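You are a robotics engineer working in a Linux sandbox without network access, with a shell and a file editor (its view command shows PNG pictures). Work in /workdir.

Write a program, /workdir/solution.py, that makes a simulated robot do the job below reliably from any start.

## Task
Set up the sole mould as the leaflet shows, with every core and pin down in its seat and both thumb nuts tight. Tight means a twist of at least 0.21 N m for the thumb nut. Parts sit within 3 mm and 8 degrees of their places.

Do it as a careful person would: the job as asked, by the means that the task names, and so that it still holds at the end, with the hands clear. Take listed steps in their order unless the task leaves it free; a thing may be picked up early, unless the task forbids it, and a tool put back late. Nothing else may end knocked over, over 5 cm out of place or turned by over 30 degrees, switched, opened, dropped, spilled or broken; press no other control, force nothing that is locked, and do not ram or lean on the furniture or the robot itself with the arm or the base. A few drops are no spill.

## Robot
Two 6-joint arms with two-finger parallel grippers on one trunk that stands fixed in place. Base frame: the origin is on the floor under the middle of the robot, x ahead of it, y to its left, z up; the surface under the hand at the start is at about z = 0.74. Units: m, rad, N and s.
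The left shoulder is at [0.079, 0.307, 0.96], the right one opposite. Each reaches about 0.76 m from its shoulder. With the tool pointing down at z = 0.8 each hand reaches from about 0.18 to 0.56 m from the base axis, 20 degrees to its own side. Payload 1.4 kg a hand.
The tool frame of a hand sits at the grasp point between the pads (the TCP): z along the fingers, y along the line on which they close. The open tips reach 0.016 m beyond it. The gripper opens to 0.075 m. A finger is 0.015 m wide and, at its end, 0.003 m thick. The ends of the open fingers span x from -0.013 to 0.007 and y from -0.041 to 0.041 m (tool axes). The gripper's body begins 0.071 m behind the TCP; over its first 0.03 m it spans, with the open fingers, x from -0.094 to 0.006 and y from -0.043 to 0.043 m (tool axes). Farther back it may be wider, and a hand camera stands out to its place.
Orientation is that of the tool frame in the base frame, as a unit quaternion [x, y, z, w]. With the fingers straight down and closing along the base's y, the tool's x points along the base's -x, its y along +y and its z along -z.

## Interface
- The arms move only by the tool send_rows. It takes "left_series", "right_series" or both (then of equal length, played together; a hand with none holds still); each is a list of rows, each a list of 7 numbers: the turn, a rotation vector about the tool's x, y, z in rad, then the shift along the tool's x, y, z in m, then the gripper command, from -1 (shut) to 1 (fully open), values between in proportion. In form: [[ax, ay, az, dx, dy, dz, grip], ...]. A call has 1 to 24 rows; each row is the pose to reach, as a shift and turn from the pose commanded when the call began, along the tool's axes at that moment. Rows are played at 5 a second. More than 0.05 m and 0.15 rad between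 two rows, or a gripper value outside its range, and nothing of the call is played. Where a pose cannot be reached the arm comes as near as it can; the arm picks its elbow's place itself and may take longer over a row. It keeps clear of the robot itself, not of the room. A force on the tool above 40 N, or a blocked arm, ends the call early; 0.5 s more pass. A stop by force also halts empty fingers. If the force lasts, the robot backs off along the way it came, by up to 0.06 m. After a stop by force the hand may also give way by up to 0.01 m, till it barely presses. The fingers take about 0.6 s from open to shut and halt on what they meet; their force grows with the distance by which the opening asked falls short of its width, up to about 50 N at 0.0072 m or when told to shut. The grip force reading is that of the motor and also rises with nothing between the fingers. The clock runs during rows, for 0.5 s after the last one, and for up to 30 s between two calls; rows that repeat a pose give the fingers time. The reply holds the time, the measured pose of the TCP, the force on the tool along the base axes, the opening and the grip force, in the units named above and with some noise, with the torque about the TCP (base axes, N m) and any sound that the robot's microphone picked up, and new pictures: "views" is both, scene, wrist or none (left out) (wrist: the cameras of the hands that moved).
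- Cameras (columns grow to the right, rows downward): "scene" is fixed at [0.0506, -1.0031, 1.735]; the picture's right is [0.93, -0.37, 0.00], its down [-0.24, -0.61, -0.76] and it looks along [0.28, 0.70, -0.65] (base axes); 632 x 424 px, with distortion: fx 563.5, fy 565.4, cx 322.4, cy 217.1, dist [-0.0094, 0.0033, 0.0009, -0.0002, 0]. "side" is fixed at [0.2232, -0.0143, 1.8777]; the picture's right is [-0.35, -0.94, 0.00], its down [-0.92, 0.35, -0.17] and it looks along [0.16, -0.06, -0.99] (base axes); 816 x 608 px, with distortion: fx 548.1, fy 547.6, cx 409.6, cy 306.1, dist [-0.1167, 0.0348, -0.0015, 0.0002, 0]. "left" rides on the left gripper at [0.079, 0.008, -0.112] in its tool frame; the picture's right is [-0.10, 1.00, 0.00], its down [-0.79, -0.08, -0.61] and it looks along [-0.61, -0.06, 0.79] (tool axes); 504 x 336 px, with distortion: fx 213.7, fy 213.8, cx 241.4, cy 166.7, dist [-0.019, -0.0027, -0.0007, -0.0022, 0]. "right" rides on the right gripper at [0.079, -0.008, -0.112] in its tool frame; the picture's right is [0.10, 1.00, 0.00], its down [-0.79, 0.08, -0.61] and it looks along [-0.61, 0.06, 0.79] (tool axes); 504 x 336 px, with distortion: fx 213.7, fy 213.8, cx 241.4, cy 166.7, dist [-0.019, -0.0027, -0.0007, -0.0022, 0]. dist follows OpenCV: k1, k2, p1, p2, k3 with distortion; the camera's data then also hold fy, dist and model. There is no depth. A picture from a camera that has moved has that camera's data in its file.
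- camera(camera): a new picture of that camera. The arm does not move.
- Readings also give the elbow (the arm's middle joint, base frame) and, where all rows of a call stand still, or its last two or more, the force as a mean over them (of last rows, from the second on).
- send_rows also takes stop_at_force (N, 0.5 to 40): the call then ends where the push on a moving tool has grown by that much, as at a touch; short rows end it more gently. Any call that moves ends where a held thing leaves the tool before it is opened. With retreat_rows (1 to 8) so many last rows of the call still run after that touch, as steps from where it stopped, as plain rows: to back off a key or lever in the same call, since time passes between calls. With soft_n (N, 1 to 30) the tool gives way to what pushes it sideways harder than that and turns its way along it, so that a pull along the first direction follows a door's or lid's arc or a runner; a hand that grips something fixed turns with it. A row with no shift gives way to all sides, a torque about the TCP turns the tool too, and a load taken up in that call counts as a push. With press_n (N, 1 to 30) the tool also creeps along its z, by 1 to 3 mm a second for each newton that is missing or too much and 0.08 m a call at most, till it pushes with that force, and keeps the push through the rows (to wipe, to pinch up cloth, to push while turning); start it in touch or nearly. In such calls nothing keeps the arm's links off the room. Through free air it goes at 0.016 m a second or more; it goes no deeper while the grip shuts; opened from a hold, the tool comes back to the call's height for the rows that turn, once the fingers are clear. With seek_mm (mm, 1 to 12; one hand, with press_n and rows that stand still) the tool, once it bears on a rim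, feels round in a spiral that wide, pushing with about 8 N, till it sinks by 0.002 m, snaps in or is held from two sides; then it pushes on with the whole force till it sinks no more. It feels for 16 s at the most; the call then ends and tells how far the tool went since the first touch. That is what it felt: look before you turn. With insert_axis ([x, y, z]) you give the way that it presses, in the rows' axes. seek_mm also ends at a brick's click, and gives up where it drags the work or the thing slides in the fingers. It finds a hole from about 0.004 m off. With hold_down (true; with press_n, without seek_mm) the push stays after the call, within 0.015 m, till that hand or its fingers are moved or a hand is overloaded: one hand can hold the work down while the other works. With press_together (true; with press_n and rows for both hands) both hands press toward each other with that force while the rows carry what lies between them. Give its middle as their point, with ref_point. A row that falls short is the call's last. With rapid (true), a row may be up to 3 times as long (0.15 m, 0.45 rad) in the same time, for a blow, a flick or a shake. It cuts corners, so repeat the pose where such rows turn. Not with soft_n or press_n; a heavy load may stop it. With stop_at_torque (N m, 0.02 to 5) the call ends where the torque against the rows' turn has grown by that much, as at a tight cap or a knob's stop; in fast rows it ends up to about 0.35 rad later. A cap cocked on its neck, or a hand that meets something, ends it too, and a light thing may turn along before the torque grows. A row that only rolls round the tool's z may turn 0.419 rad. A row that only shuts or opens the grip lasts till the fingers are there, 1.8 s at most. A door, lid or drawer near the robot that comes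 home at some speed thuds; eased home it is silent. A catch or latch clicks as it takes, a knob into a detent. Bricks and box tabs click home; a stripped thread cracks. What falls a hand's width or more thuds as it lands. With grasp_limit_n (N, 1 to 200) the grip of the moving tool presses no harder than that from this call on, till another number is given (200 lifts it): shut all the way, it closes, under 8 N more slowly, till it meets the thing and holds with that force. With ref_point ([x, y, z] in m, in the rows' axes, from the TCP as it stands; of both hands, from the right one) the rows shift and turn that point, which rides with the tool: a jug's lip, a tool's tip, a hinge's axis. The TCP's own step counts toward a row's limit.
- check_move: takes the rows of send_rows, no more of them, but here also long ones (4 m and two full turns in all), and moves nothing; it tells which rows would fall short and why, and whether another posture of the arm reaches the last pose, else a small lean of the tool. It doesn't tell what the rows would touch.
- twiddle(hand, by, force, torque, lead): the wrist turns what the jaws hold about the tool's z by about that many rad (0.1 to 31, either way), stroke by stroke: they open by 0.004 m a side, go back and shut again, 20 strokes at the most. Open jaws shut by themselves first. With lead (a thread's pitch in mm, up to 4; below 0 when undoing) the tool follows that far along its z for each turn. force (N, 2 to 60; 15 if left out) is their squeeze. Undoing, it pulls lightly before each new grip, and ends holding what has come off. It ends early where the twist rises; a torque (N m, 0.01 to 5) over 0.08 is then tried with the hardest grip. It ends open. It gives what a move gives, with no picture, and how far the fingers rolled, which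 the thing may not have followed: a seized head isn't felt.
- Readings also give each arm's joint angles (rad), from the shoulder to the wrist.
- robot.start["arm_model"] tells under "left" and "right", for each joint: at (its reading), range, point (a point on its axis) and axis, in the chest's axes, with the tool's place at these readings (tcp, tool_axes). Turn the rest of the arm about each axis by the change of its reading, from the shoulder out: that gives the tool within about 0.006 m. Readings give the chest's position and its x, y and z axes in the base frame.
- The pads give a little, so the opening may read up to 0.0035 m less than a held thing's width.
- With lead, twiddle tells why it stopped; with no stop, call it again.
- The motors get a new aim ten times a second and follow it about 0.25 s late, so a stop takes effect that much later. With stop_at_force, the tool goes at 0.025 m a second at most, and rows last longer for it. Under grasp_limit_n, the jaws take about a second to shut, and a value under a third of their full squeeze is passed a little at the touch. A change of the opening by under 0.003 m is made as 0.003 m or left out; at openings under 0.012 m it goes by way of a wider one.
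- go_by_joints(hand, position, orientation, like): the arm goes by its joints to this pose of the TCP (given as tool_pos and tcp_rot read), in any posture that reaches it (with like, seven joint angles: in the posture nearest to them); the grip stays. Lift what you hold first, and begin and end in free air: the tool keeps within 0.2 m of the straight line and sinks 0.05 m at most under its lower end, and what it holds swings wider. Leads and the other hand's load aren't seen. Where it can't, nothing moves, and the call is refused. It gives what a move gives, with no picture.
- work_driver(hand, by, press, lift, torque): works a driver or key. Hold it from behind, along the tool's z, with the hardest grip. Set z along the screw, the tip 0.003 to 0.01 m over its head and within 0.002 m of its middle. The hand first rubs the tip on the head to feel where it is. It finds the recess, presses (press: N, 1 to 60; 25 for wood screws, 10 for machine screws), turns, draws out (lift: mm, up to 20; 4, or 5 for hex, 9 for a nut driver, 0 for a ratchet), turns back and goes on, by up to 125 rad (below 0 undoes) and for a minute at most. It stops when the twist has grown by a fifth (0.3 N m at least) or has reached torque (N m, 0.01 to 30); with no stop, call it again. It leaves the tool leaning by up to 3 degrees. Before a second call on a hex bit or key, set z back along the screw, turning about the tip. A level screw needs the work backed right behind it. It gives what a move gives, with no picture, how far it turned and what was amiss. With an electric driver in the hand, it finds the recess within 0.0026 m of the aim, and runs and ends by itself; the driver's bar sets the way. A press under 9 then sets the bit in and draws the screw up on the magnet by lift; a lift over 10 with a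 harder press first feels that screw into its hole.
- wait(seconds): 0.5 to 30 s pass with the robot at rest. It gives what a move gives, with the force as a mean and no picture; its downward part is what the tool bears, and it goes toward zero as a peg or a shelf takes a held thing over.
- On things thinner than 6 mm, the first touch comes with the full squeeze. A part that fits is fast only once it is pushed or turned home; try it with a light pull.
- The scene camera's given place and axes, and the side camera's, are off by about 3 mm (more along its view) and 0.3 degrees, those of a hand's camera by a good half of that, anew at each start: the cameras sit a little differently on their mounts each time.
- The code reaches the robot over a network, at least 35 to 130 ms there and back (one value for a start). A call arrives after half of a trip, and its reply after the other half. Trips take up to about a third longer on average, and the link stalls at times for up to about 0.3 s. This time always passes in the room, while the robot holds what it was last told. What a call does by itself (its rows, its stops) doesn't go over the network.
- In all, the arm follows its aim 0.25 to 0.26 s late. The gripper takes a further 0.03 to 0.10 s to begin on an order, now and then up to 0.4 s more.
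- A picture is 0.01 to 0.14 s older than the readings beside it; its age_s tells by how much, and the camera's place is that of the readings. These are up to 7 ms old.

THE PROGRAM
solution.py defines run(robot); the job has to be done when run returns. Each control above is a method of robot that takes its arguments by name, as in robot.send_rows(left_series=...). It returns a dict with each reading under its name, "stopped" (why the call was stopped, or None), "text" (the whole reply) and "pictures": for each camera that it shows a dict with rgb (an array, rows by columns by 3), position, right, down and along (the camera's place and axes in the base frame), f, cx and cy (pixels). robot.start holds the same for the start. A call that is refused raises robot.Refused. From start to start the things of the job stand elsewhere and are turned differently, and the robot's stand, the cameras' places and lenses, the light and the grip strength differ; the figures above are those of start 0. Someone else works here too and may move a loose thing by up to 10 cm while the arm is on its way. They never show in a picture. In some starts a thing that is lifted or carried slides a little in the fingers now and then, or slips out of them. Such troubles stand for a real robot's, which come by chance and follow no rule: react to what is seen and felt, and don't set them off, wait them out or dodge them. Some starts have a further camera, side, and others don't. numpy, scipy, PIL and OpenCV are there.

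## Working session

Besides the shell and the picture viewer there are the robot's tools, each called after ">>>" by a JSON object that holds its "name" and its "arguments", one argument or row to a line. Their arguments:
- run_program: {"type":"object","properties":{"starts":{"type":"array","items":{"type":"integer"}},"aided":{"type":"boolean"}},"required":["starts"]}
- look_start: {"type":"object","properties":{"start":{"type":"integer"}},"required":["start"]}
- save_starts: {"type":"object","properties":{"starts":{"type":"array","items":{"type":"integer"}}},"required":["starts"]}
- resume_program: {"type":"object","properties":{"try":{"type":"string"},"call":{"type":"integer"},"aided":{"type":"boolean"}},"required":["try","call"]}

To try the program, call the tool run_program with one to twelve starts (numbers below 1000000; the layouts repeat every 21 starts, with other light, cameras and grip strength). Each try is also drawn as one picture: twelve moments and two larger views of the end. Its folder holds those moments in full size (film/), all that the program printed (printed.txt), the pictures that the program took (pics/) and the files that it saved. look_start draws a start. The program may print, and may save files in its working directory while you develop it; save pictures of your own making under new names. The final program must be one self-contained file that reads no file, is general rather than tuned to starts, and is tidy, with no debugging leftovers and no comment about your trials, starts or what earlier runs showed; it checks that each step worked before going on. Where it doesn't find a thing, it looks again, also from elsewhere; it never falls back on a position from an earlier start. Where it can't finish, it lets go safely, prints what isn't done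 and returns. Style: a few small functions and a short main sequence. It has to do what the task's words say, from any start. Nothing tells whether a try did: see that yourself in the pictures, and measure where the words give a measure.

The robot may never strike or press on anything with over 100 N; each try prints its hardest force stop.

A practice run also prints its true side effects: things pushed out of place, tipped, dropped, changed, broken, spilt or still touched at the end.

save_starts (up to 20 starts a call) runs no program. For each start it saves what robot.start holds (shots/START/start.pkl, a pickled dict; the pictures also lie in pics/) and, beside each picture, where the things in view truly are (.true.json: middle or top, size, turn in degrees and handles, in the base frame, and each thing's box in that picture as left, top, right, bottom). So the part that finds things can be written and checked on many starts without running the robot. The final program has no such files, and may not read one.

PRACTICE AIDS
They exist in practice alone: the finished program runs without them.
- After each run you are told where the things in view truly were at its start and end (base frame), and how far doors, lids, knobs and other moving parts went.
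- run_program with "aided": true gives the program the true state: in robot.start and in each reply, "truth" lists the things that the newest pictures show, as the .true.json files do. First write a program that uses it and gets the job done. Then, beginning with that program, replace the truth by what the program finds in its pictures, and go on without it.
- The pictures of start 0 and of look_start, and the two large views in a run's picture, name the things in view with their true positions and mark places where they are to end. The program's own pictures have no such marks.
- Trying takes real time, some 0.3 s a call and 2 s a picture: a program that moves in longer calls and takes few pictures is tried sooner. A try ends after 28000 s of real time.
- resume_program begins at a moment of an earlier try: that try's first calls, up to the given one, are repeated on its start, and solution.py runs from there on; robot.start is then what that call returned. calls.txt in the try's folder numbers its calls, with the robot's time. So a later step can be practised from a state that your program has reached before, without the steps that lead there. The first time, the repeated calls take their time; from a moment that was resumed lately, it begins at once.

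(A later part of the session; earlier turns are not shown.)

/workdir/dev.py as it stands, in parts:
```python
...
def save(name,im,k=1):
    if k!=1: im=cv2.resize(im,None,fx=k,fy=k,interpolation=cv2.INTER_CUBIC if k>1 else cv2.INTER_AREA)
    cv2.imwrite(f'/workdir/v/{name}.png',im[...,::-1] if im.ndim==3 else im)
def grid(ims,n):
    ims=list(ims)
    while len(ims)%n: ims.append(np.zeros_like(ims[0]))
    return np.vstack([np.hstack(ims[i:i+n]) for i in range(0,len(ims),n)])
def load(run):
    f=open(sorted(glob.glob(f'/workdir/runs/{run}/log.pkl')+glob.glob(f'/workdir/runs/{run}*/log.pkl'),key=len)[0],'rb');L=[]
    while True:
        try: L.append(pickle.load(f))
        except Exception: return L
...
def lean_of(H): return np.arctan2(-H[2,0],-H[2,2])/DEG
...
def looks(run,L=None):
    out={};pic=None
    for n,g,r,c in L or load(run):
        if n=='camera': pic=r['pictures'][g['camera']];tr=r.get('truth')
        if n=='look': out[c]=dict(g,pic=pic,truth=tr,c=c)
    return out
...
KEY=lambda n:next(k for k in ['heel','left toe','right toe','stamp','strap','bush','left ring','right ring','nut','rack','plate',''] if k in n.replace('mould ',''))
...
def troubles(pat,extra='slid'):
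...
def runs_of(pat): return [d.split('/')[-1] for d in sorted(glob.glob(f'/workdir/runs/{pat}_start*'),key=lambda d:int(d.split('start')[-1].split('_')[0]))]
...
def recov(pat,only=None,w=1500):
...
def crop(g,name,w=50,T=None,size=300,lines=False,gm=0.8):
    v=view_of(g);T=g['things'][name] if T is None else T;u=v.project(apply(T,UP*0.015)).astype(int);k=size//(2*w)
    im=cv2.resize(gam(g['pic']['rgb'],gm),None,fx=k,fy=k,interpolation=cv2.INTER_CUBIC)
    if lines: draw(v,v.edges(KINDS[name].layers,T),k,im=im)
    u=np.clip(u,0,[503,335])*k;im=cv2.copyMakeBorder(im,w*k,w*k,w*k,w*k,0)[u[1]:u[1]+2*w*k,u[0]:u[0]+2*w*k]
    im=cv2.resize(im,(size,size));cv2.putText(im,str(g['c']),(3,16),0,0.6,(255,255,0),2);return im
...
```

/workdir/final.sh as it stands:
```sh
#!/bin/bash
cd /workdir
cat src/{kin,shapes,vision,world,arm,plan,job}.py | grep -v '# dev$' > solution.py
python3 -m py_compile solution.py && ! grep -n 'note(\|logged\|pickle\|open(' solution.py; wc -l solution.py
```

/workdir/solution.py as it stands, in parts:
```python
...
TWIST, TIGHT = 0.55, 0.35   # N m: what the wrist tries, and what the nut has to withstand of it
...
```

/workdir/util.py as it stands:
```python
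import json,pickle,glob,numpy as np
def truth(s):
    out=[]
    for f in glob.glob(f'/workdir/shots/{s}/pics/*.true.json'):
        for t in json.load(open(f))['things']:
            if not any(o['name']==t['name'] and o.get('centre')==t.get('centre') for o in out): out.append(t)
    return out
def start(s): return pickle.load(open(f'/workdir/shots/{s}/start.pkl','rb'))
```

>>> {"name": "run_program", "arguments": {
  "starts": [134,135,136,137,138,139,140,141,142,143,144,145]
}}

```text
start 134: the program ran to its end; ended at 1138 s after 708 calls; force stops 0; side effects: none; picture: runs/028_start134/film.png
truly, at the start (base frame, m): heel core middle [0.357, 0.202, 0.75], turned -88.0 degrees; left toe core middle [0.598, 0.416, 0.749], turned -97.0 degrees; size stamp middle [0.487, -0.429, 0.761], turned -63.0 degrees; strap pin middle [0.526, -0.409, 0.761], turned -63.0 degrees; strap pin middle [0.544, -0.445, 0.761], turned -63.0 degrees; left mould ring middle [0.546, 0.158, 0.749], turned -91.0 degrees; heel core middle [0.477, 0.404, 0.75], turned -85.0 degrees; right toe core middle [0.576, 0.311, 0.749], turned -94.0 degrees; size stamp middle [0.505, -0.465, 0.761], turned -63.0 degrees; strap pin middle [0.562, -0.391, 0.761], turned -63.0 degrees; strap pin middle [0.58, -0.426, 0.761], turned -63.0 degrees; right mould ring middle [0.538, -0.273, 0.749], turned -90.0 degrees; sprue bush middle [0.608, -0.389, 0.76], turned -63.0 degrees; thumb nut middle [0.747, 0.301, 0.747], turned -76.0 degrees; thumb nut middle [0.696, 0.262, 0.747], turned -94.0 degrees; pin rack middle [0.551, -0.419, 0.75], turned -63.0 degrees
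truly, at the end (base frame, m): heel core middle [0.525, 0.019, 0.776], turned -90.0 degrees; left toe core middle [0.632, 0.019, 0.776], turned -90.0 degrees; size stamp middle [0.561, 0.019, 0.773], turned -91.0 degrees; strap pin middle [0.587, 0.039, 0.773], turned -90.0 degrees; strap pin middle [0.587, -0.001, 0.773], turned -15.0 degrees; left mould ring middle [0.577, 0.02, 0.781], turned -90.0 degrees; heel core middle [0.525, -0.119, 0.776], turned -90.0 degrees; right toe core middle [0.632, -0.119, 0.775], turned -90.0 degrees; size stamp middle [0.561, -0.119, 0.773], turned -91.0 degrees; strap pin middle [0.587, -0.099, 0.773], turned -89.0 degrees; strap pin middle [0.587, -0.139, 0.773], turned -29.0 degrees; right mould ring middle [0.578, -0.119, 0.781], turned -90.0 degrees; sprue bush middle [0.555, -0.05, 0.772], turned -31.0 degrees; thumb nut middle [0.477, -0.119, 0.791], turned -133.0 degrees; thumb nut middle [0.477, 0.019, 0.791], turned -164.0 degrees; pin rack middle [0.552, -0.419, 0.75], turned -63.0 degrees
The mould is set up.

start 135: the program ran to its end; ended at 1033 s after 676 calls; force stops 0; side effects: none; picture: runs/028_start135/film.png
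truly, at the start (base frame, m): heel core middle [0.394, 0.195, 0.75], turned -105.0 degrees; left toe core middle [0.564, 0.373, 0.749], turned -85.0 degrees; size stamp middle [0.48, -0.396, 0.761], turned -117.0 degrees; strap pin middle [0.519, -0.416, 0.761], turned -117.0 degrees; strap pin middle [0.501, -0.452, 0.761], turned -117.0 degrees; left mould ring middle [0.587, 0.167, 0.749], turned -80.0 degrees; heel core middle [0.36, 0.267, 0.75], turned -71.0 degrees; right toe core middle [0.577, 0.289, 0.749], turned -100.0 degrees; size stamp middle [0.462, -0.432, 0.761], turned -117.0 degrees; strap pin middle [0.555, -0.434, 0.761], turned -117.0 degrees; strap pin middle [0.537, -0.47, 0.761], turned -117.0 degrees; right mould ring middle [0.524, -0.296, 0.749], turned -94.0 degrees; sprue bush middle [0.584, -0.47, 0.76], turned -117.0 degrees; thumb nut middle [0.752, 0.255, 0.747], turned -67.0 degrees; thumb nut middle [0.703, 0.334, 0.747], turned -122.0 degrees; pin rack middle [0.526, -0.442, 0.75], turned -117.0 degrees
truly, at the end (base frame, m): heel core middle [0.524, -0.119, 0.776], turned -90.0 degrees; left toe core middle [0.632, 0.019, 0.775], turned -90.0 degrees; size stamp middle [0.561, -0.119, 0.773], turned -90.0 degrees; strap pin middle [0.587, -0.001, 0.773], turned -91.0 degrees; strap pin middle [0.587, 0.039, 0.773], turned -90.0 degrees; left mould ring middle [0.577, 0.02, 0.781], turned -90.0 degrees; heel core middle [0.525, 0.019, 0.776], turned -90.0 degrees; right toe core middle [0.632, -0.119, 0.775], turned -90.0 degrees; size stamp middle [0.561, 0.019, 0.773], turned -88.0 degrees; strap pin middle [0.587, -0.139, 0.773], turned -91.0 degrees; strap pin middle [0.587, -0.099, 0.773], turned -90.0 degrees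; right mould ring middle [0.577, -0.118, 0.781], turned -90.0 degrees; sprue bush middle [0.555, -0.05, 0.772], turned -90.0 degrees; thumb nut middle [0.477, -0.119, 0.791], turned -132.0 degrees; thumb nut middle [0.477, 0.019, 0.791], turned -167.0 degrees; pin rack middle [0.526, -0.443, 0.75], turned -117.0 degrees
The mould is set up.

start 136: the program ran to its end; ended at 1645 s after 919 calls; force stops 0; side effects: none; picture: runs/028_start136/film.png
truly, at the start (base frame, m): heel core middle [0.369, 0.181, 0.75], turned -98.0 degrees; left toe core middle [0.586, 0.389, 0.749], turned -80.0 degrees; size stamp middle [0.362, -0.409, 0.761], turned -86.0 degrees; strap pin middle [0.406, -0.406, 0.761], turned -86.0 degrees; strap pin middle [0.408, -0.446, 0.761], turned -86.0 degrees; left mould ring middle [0.681, 0.158, 0.749], turned -87.0 degrees; heel core middle [0.448, 0.224, 0.75], turned -90.0 degrees; right toe core middle [0.549, 0.281, 0.749], turned -100.0 degrees; size stamp middle [0.364, -0.449, 0.761], turned -86.0 degrees; strap pin middle [0.445, -0.404, 0.761], turned -86.0 degrees; strap pin middle [0.448, -0.443, 0.761], turned -86.0 degrees; right mould ring middle [0.583, -0.303, 0.749], turned -90.0 degrees; sprue bush middle [0.489, -0.421, 0.76], turned -86.0 degrees; thumb nut middle [0.761, 0.258, 0.747], turned -84.0 degrees; thumb nut middle [0.755, 0.37, 0.747], turned -94.0 degrees; pin rack middle [0.425, -0.425, 0.75], turned -86.0 degrees
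truly, at the end (base frame, m): heel core middle [0.525, 0.019, 0.776], turned -91.0 degrees; left toe core middle [0.632, 0.019, 0.775], turned -90.0 degrees; size stamp middle [0.561, 0.019, 0.773], turned -90.0 degrees; strap pin middle [0.587, 0.039, 0.773], turned -89.0 degrees; strap pin middle [0.587, -0.001, 0.773], turned -88.0 degrees; left mould ring middle [0.577, 0.02, 0.781], turned -90.0 degrees; heel core middle [0.524, -0.119, 0.776], turned -89.0 degrees; right toe core middle [0.632, -0.119, 0.775], turned -89.0 degrees; size stamp middle [0.561, -0.119, 0.773], turned -91.0 degrees; strap pin middle [0.587, -0.099, 0.773], turned -88.0 degrees; strap pin middle [0.587, -0.139, 0.773], turned -91.0 degrees; right mould ring middle [0.578, -0.119, 0.781], turned -90.0 degrees; sprue bush middle [0.555, -0.05, 0.772], turned -90.0 degrees; thumb nut middle [0.477, -0.119, 0.791], turned -153.0 degrees; thumb nut middle [0.477, 0.019, 0.791], turned 136.0 degrees; pin rack middle [0.427, -0.427, 0.75], turned -88.0 degrees
Trouble with the right heel core: it slipped out of the fingers.
Trouble with the right toe core: it is not where it was.
The mould is set up.

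start 137: the program ran to its end; ended at 1084 s after 679 calls; force stops 0; side effects: none; picture: runs/028_start137/film.png
truly, at the start (base frame, m): heel core middle [0.497, 0.294, 0.75], turned -102.0 degrees; left toe core middle [0.569, 0.419, 0.749], turned -84.0 degrees; size stamp middle [0.448, -0.415, 0.761], turned -112.0 degrees; strap pin middle [0.489, -0.431, 0.761], turned -112.0 degrees; strap pin middle [0.474, -0.468, 0.761], turned -112.0 degrees; left mould ring middle [0.54, 0.169, 0.749], turned -80.0 degrees; heel core middle [0.357, 0.253, 0.75], turned -52.0 degrees; right toe core middle [0.582, 0.29, 0.749], turned -97.0 degrees; size stamp middle [0.433, -0.452, 0.761], turned -112.0 degrees; strap pin middle [0.526, -0.446, 0.761], turned -112.0 degrees; strap pin middle [0.511, -0.483, 0.761], turned -112.0 degrees; right mould ring middle [0.619, -0.299, 0.749], turned -85.0 degrees; sprue bush middle [0.558, -0.48, 0.76], turned -112.0 degrees; thumb nut middle [0.728, 0.306, 0.747], turned -113.0 degrees; thumb nut middle [0.635, 0.385, 0.747], turned -117.0 degrees; pin rack middle [0.498, -0.456, 0.75], turned -112.0 degrees
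truly, at the end (base frame, m): heel core middle [0.524, -0.119, 0.776], turned -90.0 degrees; left toe core middle [0.633, 0.019, 0.776], turned -90.0 degrees; size stamp middle [0.561, -0.119, 0.773], turned -91.0 degrees; strap pin middle [0.587, -0.001, 0.773], turned -89.0 degrees; strap pin middle [0.587, 0.039, 0.773], turned -94.0 degrees; left mould ring middle [0.577, 0.02, 0.781], turned -90.0 degrees; heel core middle [0.524, 0.019, 0.776], turned -89.0 degrees; right toe core middle [0.632, -0.119, 0.775], turned -90.0 degrees; size stamp middle [0.561, 0.019, 0.773], turned -89.0 degrees; strap pin middle [0.587, -0.139, 0.773], turned -89.0 degrees; strap pin middle [0.587, -0.099, 0.773], turned -88.0 degrees; right mould ring middle [0.577, -0.118, 0.781], turned -90.0 degrees; sprue bush middle [0.555, -0.05, 0.772], turned -89.0 degrees; thumb nut middle [0.477, -0.119, 0.791], turned -173.0 degrees; thumb nut middle [0.477, 0.019, 0.791], turned -179.0 degrees; pin rack middle [0.501, -0.456, 0.75], turned -113.0 degrees
The mould is set up.

start 138: the program ran to its end; ended at 1136 s after 734 calls; force stops 0; side effects: none; picture: runs/028_start138/film.png
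truly, at the start (base frame, m): heel core middle [0.39, 0.225, 0.75], turned -136.0 degrees; left toe core middle [0.58, 0.396, 0.749], turned -53.0 degrees; size stamp middle [0.472, -0.393, 0.761], turned -120.0 degrees; strap pin middle [0.51, -0.416, 0.761], turned -120.0 degrees; strap pin middle [0.49, -0.45, 0.761], turned -120.0 degrees; left mould ring middle [0.567, 0.16, 0.749], turned -84.0 degrees; heel core middle [0.415, 0.384, 0.75], turned -96.0 degrees; right toe core middle [0.553, 0.28, 0.749], turned -82.0 degrees; size stamp middle [0.452, -0.428, 0.761], turned -120.0 degrees; strap pin middle [0.545, -0.436, 0.761], turned -120.0 degrees; strap pin middle [0.525, -0.47, 0.761], turned -120.0 degrees; right mould ring middle [0.592, -0.242, 0.749], turned -99.0 degrees; sprue bush middle [0.571, -0.474, 0.76], turned -120.0 degrees; thumb nut middle [0.684, 0.258, 0.747], turned -91.0 degrees; thumb nut middle [0.654, 0.32, 0.747], turned -52.0 degrees; pin rack middle [0.516, -0.442, 0.75], turned -120.0 degrees
truly, at the end (base frame, m): heel core middle [0.524, 0.019, 0.776], turned -91.0 degrees; left toe core middle [0.632, 0.019, 0.776], turned -90.0 degrees; size stamp middle [0.561, -0.119, 0.773], turned -91.0 degrees; strap pin middle [0.587, -0.001, 0.773], turned -91.0 degrees; strap pin middle [0.587, 0.039, 0.773], turned -90.0 degrees; left mould ring middle [0.576, 0.02, 0.781], turned -90.0 degrees; heel core middle [0.524, -0.119, 0.776], turned -91.0 degrees; right toe core middle [0.633, -0.119, 0.775], turned -91.0 degrees; size stamp middle [0.561, 0.019, 0.773], turned -88.0 degrees; strap pin middle [0.587, -0.139, 0.773], turned -90.0 degrees; strap pin middle [0.587, -0.099, 0.773], turned -90.0 degrees; right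 mould ring middle [0.577, -0.118, 0.781], turned -90.0 degrees; sprue bush middle [0.555, -0.05, 0.772], turned -92.0 degrees; thumb nut middle [0.477, -0.119, 0.791], turned -143.0 degrees; thumb nut middle [0.477, 0.019, 0.791], turned -108.0 degrees; pin rack middle [0.518, -0.437, 0.75], turned -121.0 degrees
Trouble with the right heel core: it slipped out of the fingers.
Trouble with the left ring: it has shifted in the fingers.
The mould is set up.

start 139: the program ran to its end; ended at 1098 s after 687 calls; force stops 0; side effects: none; picture: runs/028_start139/film.png
truly, at the start (base frame, m): heel core middle [0.409, 0.25, 0.75], turned -98.0 degrees; left toe core middle [0.582, 0.392, 0.749], turned -69.0 degrees; size stamp middle [0.448, -0.43, 0.761], turned -68.0 degrees; strap pin middle [0.489, -0.413, 0.761], turned -68.0 degrees; strap pin middle [0.504, -0.45, 0.761], turned -68.0 degrees; left mould ring middle [0.571, 0.166, 0.749], turned -96.0 degrees; heel core middle [0.445, 0.32, 0.75], turned -58.0 degrees; right toe core middle [0.575, 0.29, 0.749], turned -72.0 degrees; size stamp middle [0.463, -0.467, 0.761], turned -68.0 degrees; strap pin middle [0.526, -0.398, 0.761], turned -68.0 degrees; strap pin middle [0.541, -0.435, 0.761], turned -68.0 degrees; right mould ring middle [0.578, -0.279, 0.749], turned -90.0 degrees; sprue bush middle [0.573, -0.401, 0.76], turned -68.0 degrees; thumb nut middle [0.655, 0.266, 0.747], turned -119.0 degrees; thumb nut middle [0.735, 0.316, 0.747], turned -70.0 degrees; pin rack middle [0.513, -0.425, 0.75], turned -68.0 degrees
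truly, at the end (base frame, m): heel core middle [0.524, 0.019, 0.776], turned -91.0 degrees; left toe core middle [0.632, 0.019, 0.775], turned -90.0 degrees; size stamp middle [0.561, 0.019, 0.773], turned -90.0 degrees; strap pin middle [0.587, 0.039, 0.773], turned -90.0 degrees; strap pin middle [0.587, -0.001, 0.773], turned -90.0 degrees; left mould ring middle [0.577, 0.02, 0.781], turned -90.0 degrees; heel core middle [0.525, -0.119, 0.776], turned -90.0 degrees; right toe core middle [0.632, -0.119, 0.775], turned -90.0 degrees; size stamp middle [0.561, -0.119, 0.773], turned -89.0 degrees; strap pin middle [0.587, -0.099, 0.773], turned -89.0 degrees; strap pin middle [0.587, -0.139, 0.773], turned -88.0 degrees; right mould ring middle [0.577, -0.118, 0.781], turned -90.0 degrees; sprue bush middle [0.555, -0.05, 0.772], turned -89.0 degrees; thumb nut middle [0.477, 0.019, 0.791], turned -162.0 degrees; thumb nut middle [0.477, -0.119, 0.791], turned -133.0 degrees; pin rack middle [0.513, -0.424, 0.75], turned -68.0 degrees
Trouble with the left toe core: it is not where it was.
The mould is set up.

start 140: the program ran to its end; ended at 1125 s after 738 calls; force stops 0; side effects: none; picture: runs/028_start140/film.png
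truly, at the start (base frame, m): heel core middle [0.464, 0.275, 0.75], turned -86.0 degrees; left toe core middle [0.563, 0.401, 0.749], turned -94.0 degrees; size stamp middle [0.464, -0.416, 0.761], turned -94.0 degrees; strap pin middle [0.508, -0.419, 0.761], turned -94.0 degrees; strap pin middle [0.505, -0.459, 0.761], turned -94.0 degrees; left mould ring middle [0.554, 0.181, 0.749], turned -90.0 degrees; heel core middle [0.467, 0.405, 0.75], turned -77.0 degrees; right toe core middle [0.575, 0.284, 0.749], turned -103.0 degrees; size stamp middle [0.461, -0.456, 0.761], turned -94.0 degrees; strap pin middle [0.548, -0.422, 0.761], turned -94.0 degrees; strap pin middle [0.545, -0.462, 0.761], turned -94.0 degrees; right mould ring middle [0.467, -0.269, 0.749], turned -104.0 degrees; sprue bush middle [0.588, -0.445, 0.76], turned -94.0 degrees; thumb nut middle [0.773, 0.193, 0.747], turned -63.0 degrees; thumb nut middle [0.678, 0.317, 0.747], turned -111.0 degrees; pin rack middle [0.524, -0.44, 0.75], turned -94.0 degrees
truly, at the end (base frame, m): heel core middle [0.524, 0.019, 0.776], turned -90.0 degrees; left toe core middle [0.632, 0.019, 0.775], turned -90.0 degrees; size stamp middle [0.561, -0.119, 0.773], turned -90.0 degrees; strap pin middle [0.587, -0.001, 0.773], turned -89.0 degrees; strap pin middle [0.587, 0.039, 0.773], turned -92.0 degrees; left mould ring middle [0.577, 0.02, 0.781], turned -90.0 degrees; heel core middle [0.525, -0.119, 0.776], turned -90.0 degrees; right toe core middle [0.633, -0.119, 0.776], turned -91.0 degrees; size stamp middle [0.561, 0.019, 0.773], turned -89.0 degrees; strap pin middle [0.587, -0.139, 0.773], turned -90.0 degrees; strap pin middle [0.587, -0.099, 0.773], turned -90.0 degrees; right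 mould ring middle [0.577, -0.118, 0.781], turned -90.0 degrees; sprue bush middle [0.555, -0.05, 0.772], turned -89.0 degrees; thumb nut middle [0.477, -0.119, 0.791], turned -129.0 degrees; thumb nut middle [0.477, 0.019, 0.791], turned -166.0 degrees; pin rack middle [0.524, -0.44, 0.75], turned -94.0 degrees
Trouble with the left toe core: it has shifted in the fingers.
The mould is set up.

start 141: the program ran to its end; ended at 1038 s after 664 calls; force stops 0; side effects: none; picture: runs/028_start141/film.png
truly, at the start (base frame, m): heel core middle [0.371, 0.172, 0.75], turned -116.0 degrees; left toe core middle [0.563, 0.408, 0.749], turned -68.0 degrees; size stamp middle [0.434, -0.385, 0.761], turned -118.0 degrees; strap pin middle [0.473, -0.406, 0.761], turned -118.0 degrees; strap pin middle [0.454, -0.441, 0.761], turned -118.0 degrees; left mould ring middle [0.546, 0.166, 0.749], turned -97.0 degrees; heel core middle [0.371, 0.265, 0.75], turned -104.0 degrees; right toe core middle [0.56, 0.281, 0.749], turned -107.0 degrees; size stamp middle [0.416, -0.42, 0.761], turned -118.0 degrees; strap pin middle [0.508, -0.425, 0.761], turned -118.0 degrees; strap pin middle [0.49, -0.46, 0.761], turned -118.0 degrees; right mould ring middle [0.501, -0.266, 0.749], turned -102.0 degrees; sprue bush middle [0.536, -0.462, 0.76], turned -118.0 degrees; thumb nut middle [0.714, 0.278, 0.747], turned -123.0 degrees; thumb nut middle [0.745, 0.353, 0.747], turned -63.0 degrees; pin rack middle [0.48, -0.432, 0.75], turned -118.0 degrees
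truly, at the end (base frame, m): heel core middle [0.525, 0.019, 0.776], turned -90.0 degrees; left toe core middle [0.632, 0.019, 0.775], turned -90.0 degrees; size stamp middle [0.561, -0.119, 0.773], turned -89.0 degrees; strap pin middle [0.587, -0.001, 0.773], turned -90.0 degrees; strap pin middle [0.587, 0.039, 0.773], turned -90.0 degrees; left mould ring middle [0.576, 0.02, 0.781], turned -90.0 degrees; heel core middle [0.524, -0.119, 0.776], turned -90.0 degrees; right toe core middle [0.632, -0.119, 0.775], turned -90.0 degrees; size stamp middle [0.561, 0.019, 0.773], turned -87.0 degrees; strap pin middle [0.587, -0.139, 0.773], turned -89.0 degrees; strap pin middle [0.587, -0.099, 0.773], turned -89.0 degrees; right mould ring middle [0.577, -0.118, 0.781], turned -90.0 degrees; sprue bush middle [0.555, -0.05, 0.772], turned -90.0 degrees; thumb nut middle [0.477, 0.019, 0.791], turned -161.0 degrees; thumb nut middle [0.477, -0.119, 0.791], turned -129.0 degrees; pin rack middle [0.48, -0.433, 0.75], turned -119.0 degrees
The mould is set up.

start 142: the program ran to its end; ended at 1120 s after 708 calls; force stops 0; side effects: none; picture: runs/028_start142/film.png
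truly, at the start (base frame, m): heel core middle [0.408, 0.303, 0.75], turned -92.0 degrees; left toe core middle [0.588, 0.384, 0.749], turned -80.0 degrees; size stamp middle [0.412, -0.417, 0.761], turned -73.0 degrees; strap pin middle [0.454, -0.404, 0.761], turned -73.0 degrees; strap pin middle [0.466, -0.443, 0.761], turned -73.0 degrees; left mould ring middle [0.572, 0.161, 0.749], turned -78.0 degrees; heel core middle [0.484, 0.306, 0.75], turned -64.0 degrees; right toe core middle [0.564, 0.287, 0.749], turned -102.0 degrees; size stamp middle [0.423, -0.455, 0.761], turned -73.0 degrees; strap pin middle [0.492, -0.393, 0.761], turned -73.0 degrees; strap pin middle [0.504, -0.431, 0.761], turned -73.0 degrees; right mould ring middle [0.547, -0.27, 0.749], turned -80.0 degrees; sprue bush middle [0.538, -0.399, 0.76], turned -73.0 degrees; thumb nut middle [0.729, 0.248, 0.747], turned -88.0 degrees; thumb nut middle [0.74, 0.32, 0.747], turned -99.0 degrees; pin rack middle [0.477, -0.418, 0.75], turned -73.0 degrees
truly, at the end (base frame, m): heel core middle [0.524, 0.019, 0.776], turned -91.0 degrees; left toe core middle [0.633, 0.019, 0.775], turned -91.0 degrees; size stamp middle [0.561, 0.019, 0.773], turned -88.0 degrees; strap pin middle [0.587, 0.039, 0.773], turned -90.0 degrees; strap pin middle [0.587, -0.001, 0.773], turned -91.0 degrees; left mould ring middle [0.577, 0.02, 0.781], turned -90.0 degrees; heel core middle [0.525, -0.119, 0.776], turned -90.0 degrees; right toe core middle [0.632, -0.119, 0.775], turned -90.0 degrees; size stamp middle [0.561, -0.119, 0.773], turned -90.0 degrees; strap pin middle [0.587, -0.099, 0.773], turned -90.0 degrees; strap pin middle [0.587, -0.139, 0.773], turned -90.0 degrees; right mould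 ring middle [0.577, -0.118, 0.781], turned -90.0 degrees; sprue bush middle [0.555, -0.05, 0.772], turned -90.0 degrees; thumb nut middle [0.477, 0.019, 0.791], turned -134.0 degrees; thumb nut middle [0.477, -0.119, 0.791], turned 180.0 degrees; pin rack middle [0.478, -0.419, 0.75], turned -74.0 degrees
The mould is set up.

start 143: the program ran to its end; ended at 1072 s after 698 calls; force stops 0; side effects: none; picture: runs/028_start143/film.png
truly, at the start (base frame, m): heel core middle [0.42, 0.189, 0.75], turned -136.0 degrees; left toe core middle [0.584, 0.392, 0.749], turned -79.0 degrees; size stamp middle [0.364, -0.416, 0.761], turned -81.0 degrees; strap pin middle [0.408, -0.409, 0.761], turned -81.0 degrees; strap pin middle [0.414, -0.449, 0.761], turned -81.0 degrees; left mould ring middle [0.616, 0.164, 0.749], turned -94.0 degrees; heel core middle [0.376, 0.276, 0.75], turned -100.0 degrees; right toe core middle [0.548, 0.292, 0.749], turned -99.0 degrees; size stamp middle [0.37, -0.456, 0.761], turned -81.0 degrees; strap pin middle [0.447, -0.403, 0.761], turned -81.0 degrees; strap pin middle [0.453, -0.442, 0.761], turned -81.0 degrees; right mould ring middle [0.587, -0.252, 0.749], turned -88.0 degrees; sprue bush middle [0.492, -0.416, 0.76], turned -81.0 degrees; thumb nut middle [0.615, 0.278, 0.747], turned -108.0 degrees; thumb nut middle [0.694, 0.265, 0.747], turned -108.0 degrees; pin rack middle [0.429, -0.426, 0.75], turned -81.0 degrees
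truly, at the end (base frame, m): heel core middle [0.525, -0.119, 0.776], turned -91.0 degrees; left toe core middle [0.633, 0.019, 0.775], turned -92.0 degrees; size stamp middle [0.561, 0.019, 0.773], turned -91.0 degrees; strap pin middle [0.587, 0.039, 0.773], turned -91.0 degrees; strap pin middle [0.587, -0.001, 0.773], turned -97.0 degrees; left mould ring middle [0.577, 0.02, 0.781], turned -90.0 degrees; heel core middle [0.525, 0.019, 0.776], turned -91.0 degrees; right toe core middle [0.633, -0.119, 0.776], turned -90.0 degrees; size stamp middle [0.561, -0.119, 0.773], turned -91.0 degrees; strap pin middle [0.587, -0.099, 0.773], turned -90.0 degrees; strap pin middle [0.587, -0.139, 0.773], turned -91.0 degrees; right mould ring middle [0.578, -0.119, 0.781], turned -90.0 degrees; sprue bush middle [0.555, -0.05, 0.772], turned -91.0 degrees; thumb nut middle [0.477, 0.019, 0.791], turned -149.0 degrees; thumb nut middle [0.477, -0.119, 0.791], turned -163.0 degrees; pin rack middle [0.43, -0.427, 0.75], turned -81.0 degrees
The mould is set up.

start 144: the program ran to its end; ended at 1148 s after 710 calls; force stops 0; side effects: none; picture: runs/028_start144/film.png
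truly, at the start (base frame, m): heel core middle [0.359, 0.178, 0.75], turned -124.0 degrees; left toe core middle [0.557, 0.376, 0.749], turned -81.0 degrees; size stamp middle [0.42, -0.386, 0.761], turned -105.0 degrees; strap pin middle [0.463, -0.397, 0.761], turned -105.0 degrees; strap pin middle [0.453, -0.436, 0.761], turned -105.0 degrees; left mould ring middle [0.594, 0.176, 0.749], turned -89.0 degrees; heel core middle [0.395, 0.271, 0.75], turned -70.0 degrees; right toe core middle [0.555, 0.284, 0.749], turned -103.0 degrees; size stamp middle [0.41, -0.425, 0.761], turned -105.0 degrees; strap pin middle [0.501, -0.407, 0.761], turned -105.0 degrees; strap pin middle [0.491, -0.446, 0.761], turned -105.0 degrees; right mould ring middle [0.598, -0.268, 0.749], turned -94.0 degrees; sprue bush middle [0.537, -0.437, 0.76], turned -105.0 degrees; thumb nut middle [0.7, 0.278, 0.747], turned -60.0 degrees; thumb nut middle [0.641, 0.306, 0.747], turned -73.0 degrees; pin rack middle [0.475, -0.421, 0.75], turned -105.0 degrees
truly, at the end (base frame, m): heel core middle [0.524, 0.019, 0.776], turned -90.0 degrees; left toe core middle [0.632, 0.019, 0.775], turned -90.0 degrees; size stamp middle [0.561, -0.119, 0.773], turned -89.0 degrees; strap pin middle [0.587, -0.001, 0.773], turned -90.0 degrees; strap pin middle [0.587, 0.039, 0.773], turned -91.0 degrees; left mould ring middle [0.577, 0.019, 0.781], turned -90.0 degrees; heel core middle [0.525, -0.119, 0.776], turned -90.0 degrees; right toe core middle [0.633, -0.119, 0.775], turned -90.0 degrees; size stamp middle [0.561, 0.019, 0.773], turned -86.0 degrees; strap pin middle [0.587, -0.139, 0.773], turned -90.0 degrees; strap pin middle [0.587, -0.099, 0.773], turned -90.0 degrees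; right mould ring middle [0.577, -0.118, 0.781], turned -90.0 degrees; sprue bush middle [0.555, -0.05, 0.772], turned -92.0 degrees; thumb nut middle [0.477, -0.119, 0.791], turned -134.0 degrees; thumb nut middle [0.477, 0.019, 0.791], turned -129.0 degrees; pin rack middle [0.477, -0.421, 0.75], turned -106.0 degrees
Trouble with the right toe core: it slipped out of the fingers.
The mould is set up.

start 145: the program ran to its end; ended at 1110 s after 699 calls; force stops 0; side effects: none; picture: runs/028_start145/film.png
truly, at the start (base frame, m): heel core middle [0.404, 0.191, 0.75], turned -84.0 degrees; left toe core middle [0.571, 0.389, 0.749], turned -78.0 degrees; size stamp middle [0.428, -0.455, 0.761], turned -73.0 degrees; strap pin middle [0.47, -0.442, 0.761], turned -73.0 degrees; strap pin middle [0.482, -0.48, 0.761], turned -73.0 degrees; left mould ring middle [0.592, 0.154, 0.749], turned -84.0 degrees; heel core middle [0.468, 0.265, 0.75], turned -60.0 degrees; right toe core middle [0.577, 0.283, 0.749], turned -105.0 degrees; size stamp middle [0.44, -0.493, 0.761], turned -73.0 degrees; strap pin middle [0.508, -0.43, 0.761], turned -73.0 degrees; strap pin middle [0.52, -0.468, 0.761], turned -73.0 degrees; right mould ring middle [0.544, -0.316, 0.749], turned -89.0 degrees; sprue bush middle [0.554, -0.437, 0.76], turned -73.0 degrees; thumb nut middle [0.694, 0.262, 0.747], turned -87.0 degrees; thumb nut middle [0.756, 0.26, 0.747], turned -63.0 degrees; pin rack middle [0.493, -0.456, 0.75], turned -73.0 degrees
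truly, at the end (base frame, m): heel core middle [0.525, 0.019, 0.776], turned -90.0 degrees; left toe core middle [0.632, 0.019, 0.775], turned -90.0 degrees; size stamp middle [0.561, 0.019, 0.773], turned -92.0 degrees; strap pin middle [0.587, 0.039, 0.773], turned -93.0 degrees; strap pin middle [0.587, -0.001, 0.773], turned -89.0 degrees; left mould ring middle [0.577, 0.02, 0.781], turned -90.0 degrees; heel core middle [0.524, -0.119, 0.776], turned -90.0 degrees; right toe core middle [0.632, -0.119, 0.775], turned -90.0 degrees; size stamp middle [0.561, -0.119, 0.773], turned -92.0 degrees; strap pin middle [0.587, -0.099, 0.773], turned -92.0 degrees; strap pin middle [0.587, -0.139, 0.773], turned -89.0 degrees; right mould ring middle [0.577, -0.118, 0.781], turned -90.0 degrees; sprue bush middle [0.555, -0.05, 0.772], turned -90.0 degrees; thumb nut middle [0.477, 0.019, 0.791], turned -102.0 degrees; thumb nut middle [0.477, -0.119, 0.791], turned -126.0 degrees; pin rack middle [0.493, -0.454, 0.75], turned -75.0 degrees
The mould is set up.
```

```bash
cd /workdir; python3 - <<'E'
exec(open('dev.py').read())
ims=[]
for run in ('028_start134','026_start116'):
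    L=load(run);LK=looks(run,L);k=0
    for n,g,r,c in L:
        if n=='plan' and KEY(g['thing']) in('strap','bush'):
            print(run,c,KEY(g['thing']),g['hand'],round(lean_of(g['hold'])),round(g['cost'],2))
            cur=g['thing'];c1=[k for k in LK if k>c][1];ims.append(crop(LK[c1],cur,w=37,size=300,gm=0.55))
        if n=='sits' and KEY(g['thing']) in('strap','bush'): ims.append(crop(LK[c],cur,w=37,size=300,gm=0.55))
save('a',grid(ims,5),0.8)
E
```

```text
028_start134 243 strap right 43 2.91
028_start134 266 strap right 37 2.54
028_start134 291 strap right 31 1.81
028_start134 316 strap right 28 1.64
028_start134 341 bush right 28 1.73
026_start116 268 strap right 40 2.57
026_start116 291 strap right 34 2.17
026_start116 312 strap right 25 1.49
026_start116 335 strap right 22 1.3
026_start116 360 bush right 25 1.39
```

View /workdir/v/a.png

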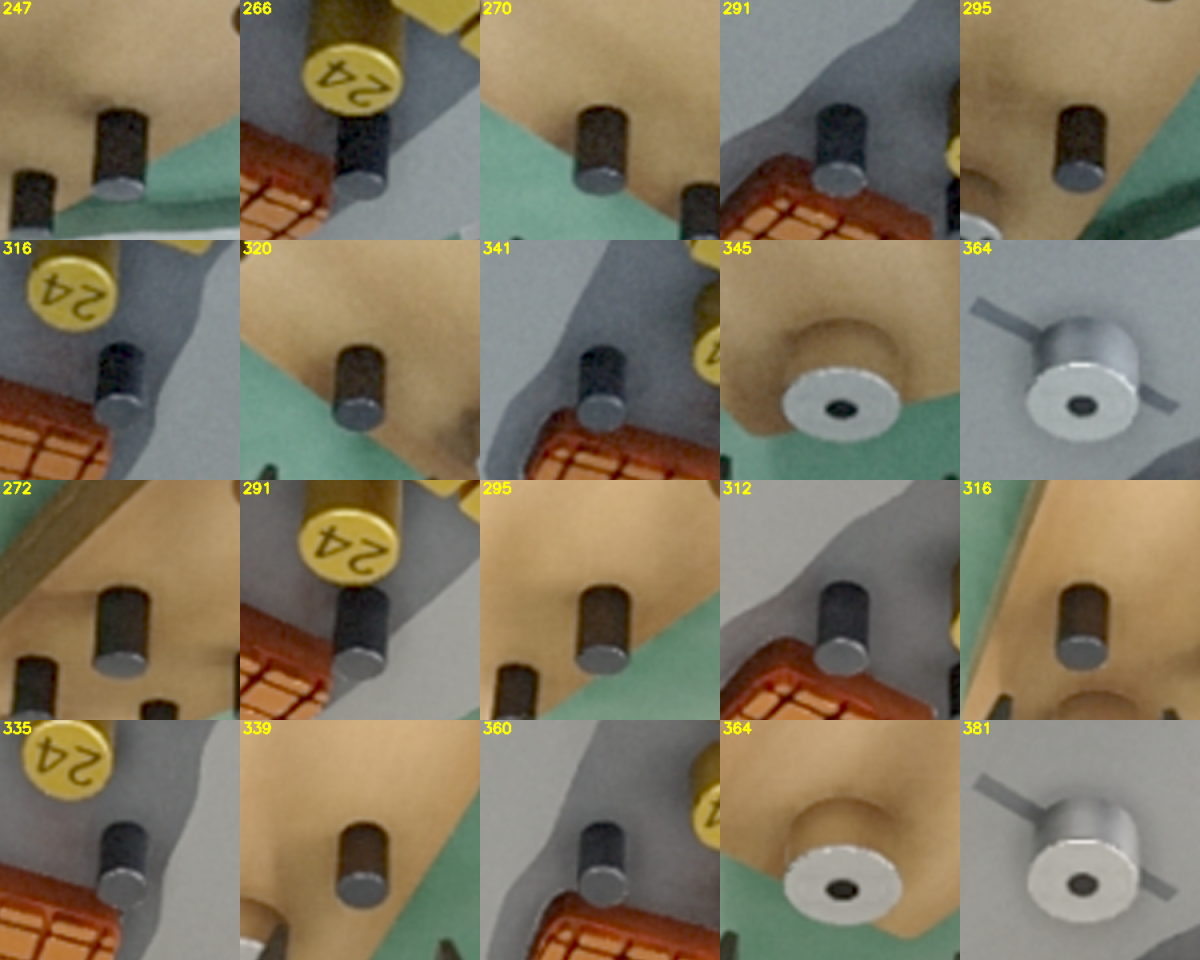

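View /workdir/runs/028_start136/film.png

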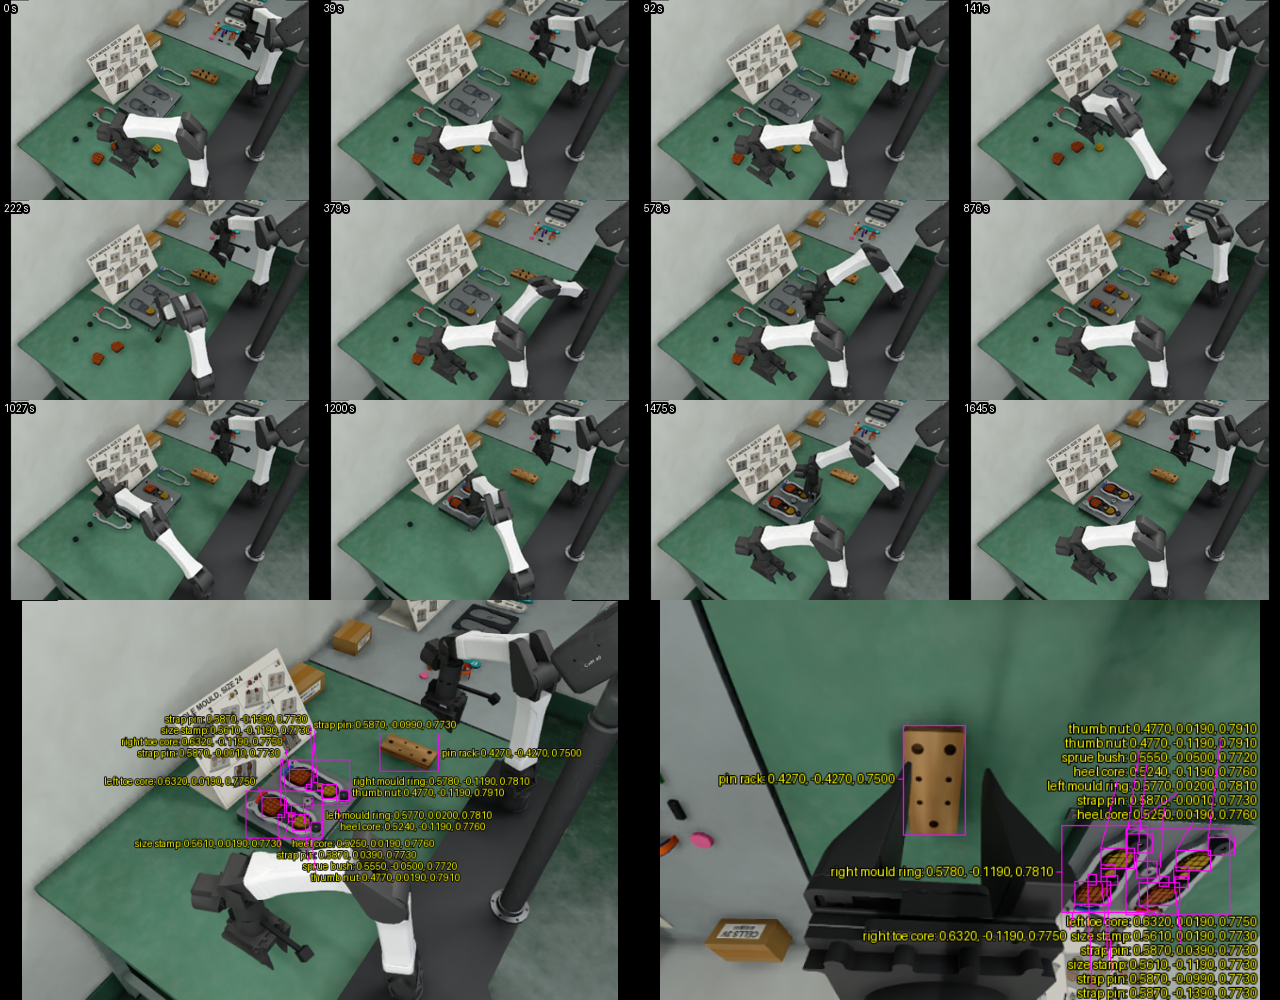

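```bash
cd /workdir; python3 - <<'E'
exec(open('dev.py').read())
troubles('028')
for run in runs_of('028'):
    out=[];tw=[];mz=[];k=0
    for n,g,r,c in load(run):
        if n=='send_rows': last=r;hand=[x for x in g if 'series' in x][0].split('_')[0]
        if n=='twist': tw.append(TWIST-g['turned']*10);mz.append(last[hand+'_moment'][2])
        if n=='stroke': k+=1;fin=(np.mean(tw[1:]) if len(tw)>1 else 0,np.mean(mz[1:]) if len(tw)>1 else 0);tw=[];mz=[]
        if n=='sits' and 'nut' in g['thing'] and k: out.append(f'{k} strokes, twist {fin[0]:.2f}, read {fin[1]:.2f}');k=0
    print(run[-3:],out)
recov('028_start136',w=900)
E
./final.sh; awk 'length>120' solution.py; grep -n '#' solution.py | grep -v -- '-----' | cut -c1-150; grep -n -i 'truth\|trial\|debug\|print(' solution.py
```

```text
028_start134
028_start135
028_start136 | 89 heel: it slipped out of the finger | 315 right toe: it is not where it was
028_start137
028_start138 | 74 heel: it slipped out of the finger | 395 left ring: it has shifted in the finger | 397 SLID left ring 0.00>0.54 [-1 0 -5 -1 56 4]
028_start139 | 113 left toe: it is not where it was
028_start140 | 118 SLID left toe 0.00>0.67 [0 0 -2 30 20 -10] | 118 left toe: it has shifted in the finger
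028_start141
028_start142
028_start143
028_start144 | 149 right toe: it slipped out of the finger
028_start145
134 ['14 strokes, twist 0.48, read 0.45', '14 strokes, twist 0.48, read 0.44']
135 ['14 strokes, twist 0.48, read 0.44', '14 strokes, twist 0.47, read 0.41']
136 ['15 strokes, twist 0.47, read 0.43', '14 strokes, twist 0.48, read 0.42']
137 ['15 strokes, twist 0.47, read 0.40', '14 strokes, twist 0.43, read 0.38']
138 ['14 strokes, twist 0.41, read 0.42', '14 strokes, twist 0.38, read 0.37']
139 ['14 strokes, twist 0.50, read 0.39', '14 strokes, twist 0.46, read 0.45']
140 ['14 strokes, twist 0.49, read 0.44', '14 strokes, twist 0.48, read 0.44']
141 ['14 strokes, twist 0.48, read 0.44', '14 strokes, twist 0.44, read 0.38']
142 ['15 strokes, twist 0.48, read 0.43', '14 strokes, twist 0.43, read 0.36']
143 ['14 strokes, twist 0.48, read 0.40', '15 strokes, twist 0.49, read 0.43']
144 ['15 strokes, twist 0.49, read 0.46', '14 strokes, twist 0.48, read 0.43']
145 ['14 strokes, twist 0.47, read 0.37', '14 strokes, twist 0.48, read 0.39']
028_start136 |48 plan l22F|56 too|66 low|71 plan l1|81 too|89 it slipped out o|97 FOUND  t90|97 plan l-47|106 too|122 FOUND  t180|122 plan r146|146 too|161 FOUND  t90|161 plan r-48|171 too|187 FOUND  t180|187 plan r146|200 too|215 FOUND  t90|215 plan l-48|224 too|240 FOUND  t0|240 plan r13F|248 too|262 low|267 plan l40F|276 too|306 low|311 plan l1|315 not where it was|322 plan l1|330 too|339 plan r34F|350 too|362 low|367 plan r31F|375 too|397 low|402 plan r19F|410 too|420 low|425 plan r40F|433 too|443 low|448 plan r34F|456 too|470 low|475 plan r25F|483 too|495 low|500 plan r25F|510 too|522 low|527 plan r25F|535 too|549 low|554 plan l34F|563 too|584 low|589 plan r19F|600 too|612 low|617 dra|628 plan l31F|636 too|648 low|771 dra|781 plan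 l34F|789 too|799 low
1839 solution.py
98:Q_MIN = np.array([-2.0, -1.5, -0.98, -1.535, -1.535, -2.059])  # a straighter elbow shakes
246:    grips: tuple = ()       # x, y, heading of the hand, width between the jaws
247:    tips: float = 0.0       # height of the fingertips on it
248:    depth: float = 0.0      # how far it goes down after it has met its seat
251:    lead: tuple = (0, 0, 0)  # the point that meets the seat first
252:    twins: tuple = ()       # the turns, in degrees, at which its mirror image looks much like it
253:    match: float = 0.58     # the share of its outline that has to show where it is expected
254:    marks: tuple = ()       # further layers, which tell its upper side from the lower one
255:    rolls: tuple = (0,)     # the turns about its axis, in degrees, at which it stands on its edge; the steadiest first
311:NUMBER = [np.int32(tenths).reshape(-1, 2) for tenths in (  # the strokes on a size stamp, in tenths of a millimetre
455:    motion: np.ndarray      # shift and turn about the centre of the fit
456:    info: np.ndarray        # how firmly the picture tells that motion
457:    share: float = 0.0      # the part of the edges in view that matches
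458:    length: float = 0.0     # pixels of edge in view
473:        blur = np.full(len(at), 0.25)  # the last unknown: all edges seem to lie a little farther out or in
624:STAND = np.float32(np.where(GRID[..., 0] < 0.175, 0.838, TABLE))  # heights of the bare table and the robot's stand
638:    hole: object = None         # its seat in the rack
639:    slots: np.ndarray = None    # its unknowns in the filter
640:    handled: bool = False       # it has been touched, so it may have fallen
641:    trail: tuple = ()           # where it has been lost since it was last picked up, the latest place first
919:BAND = np.array([8.5, 14, 19, 21, 18, 14]) / 1000     # how far friction makes a joint trail its aim
923:KICK = np.array([2.15, 1.8, 2.0, 1.8, 1.65, 1.95])     # a short kick of so many bands just stirs a joint
936:        self.held = self.grasp = self.origin = None     # the part in the hand, its pose there, and where it came from
937:        self.jams = []                                  # tool poses at which something was in the way
1116:    opening: float = WIDEST     # of the jaws as they come down
1117:    hold: np.ndarray = None     # the pose of the tool on the part
1118:    goal: Thing = None          # the seat that the part ends in
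1263:FAINT = 20  # the least evidence for a fallen part, in pixels of outline
1391:    stations = [(-10, 3, 15, -20, 0), (-6, 3, 10, 75, -15), (-2, 2, 9, -20, 35), (-8, 5, 10, -120, -10)]  # cm, degrees
1409:            with suppress(Missing):  # it is sought again when its turn comes
1713:TWIST, TIGHT = 0.55, 0.35   # N m: what the wrist tries, and what the nut has to withstand of it
1750:    for back in SWEEP - np.tile([0, 20], 10) * DEG:  # at some angles the jaws get no purchase on the knurl
1807:            print(f"Trouble with the {seat.name}: {trouble}.")
1836:        print("The mould is set up.")
1838:        print(f"Stopped at the {to_do[0].name}: {trouble}. Not done: {', '.join(seat.name for seat in to_do)}.")
```

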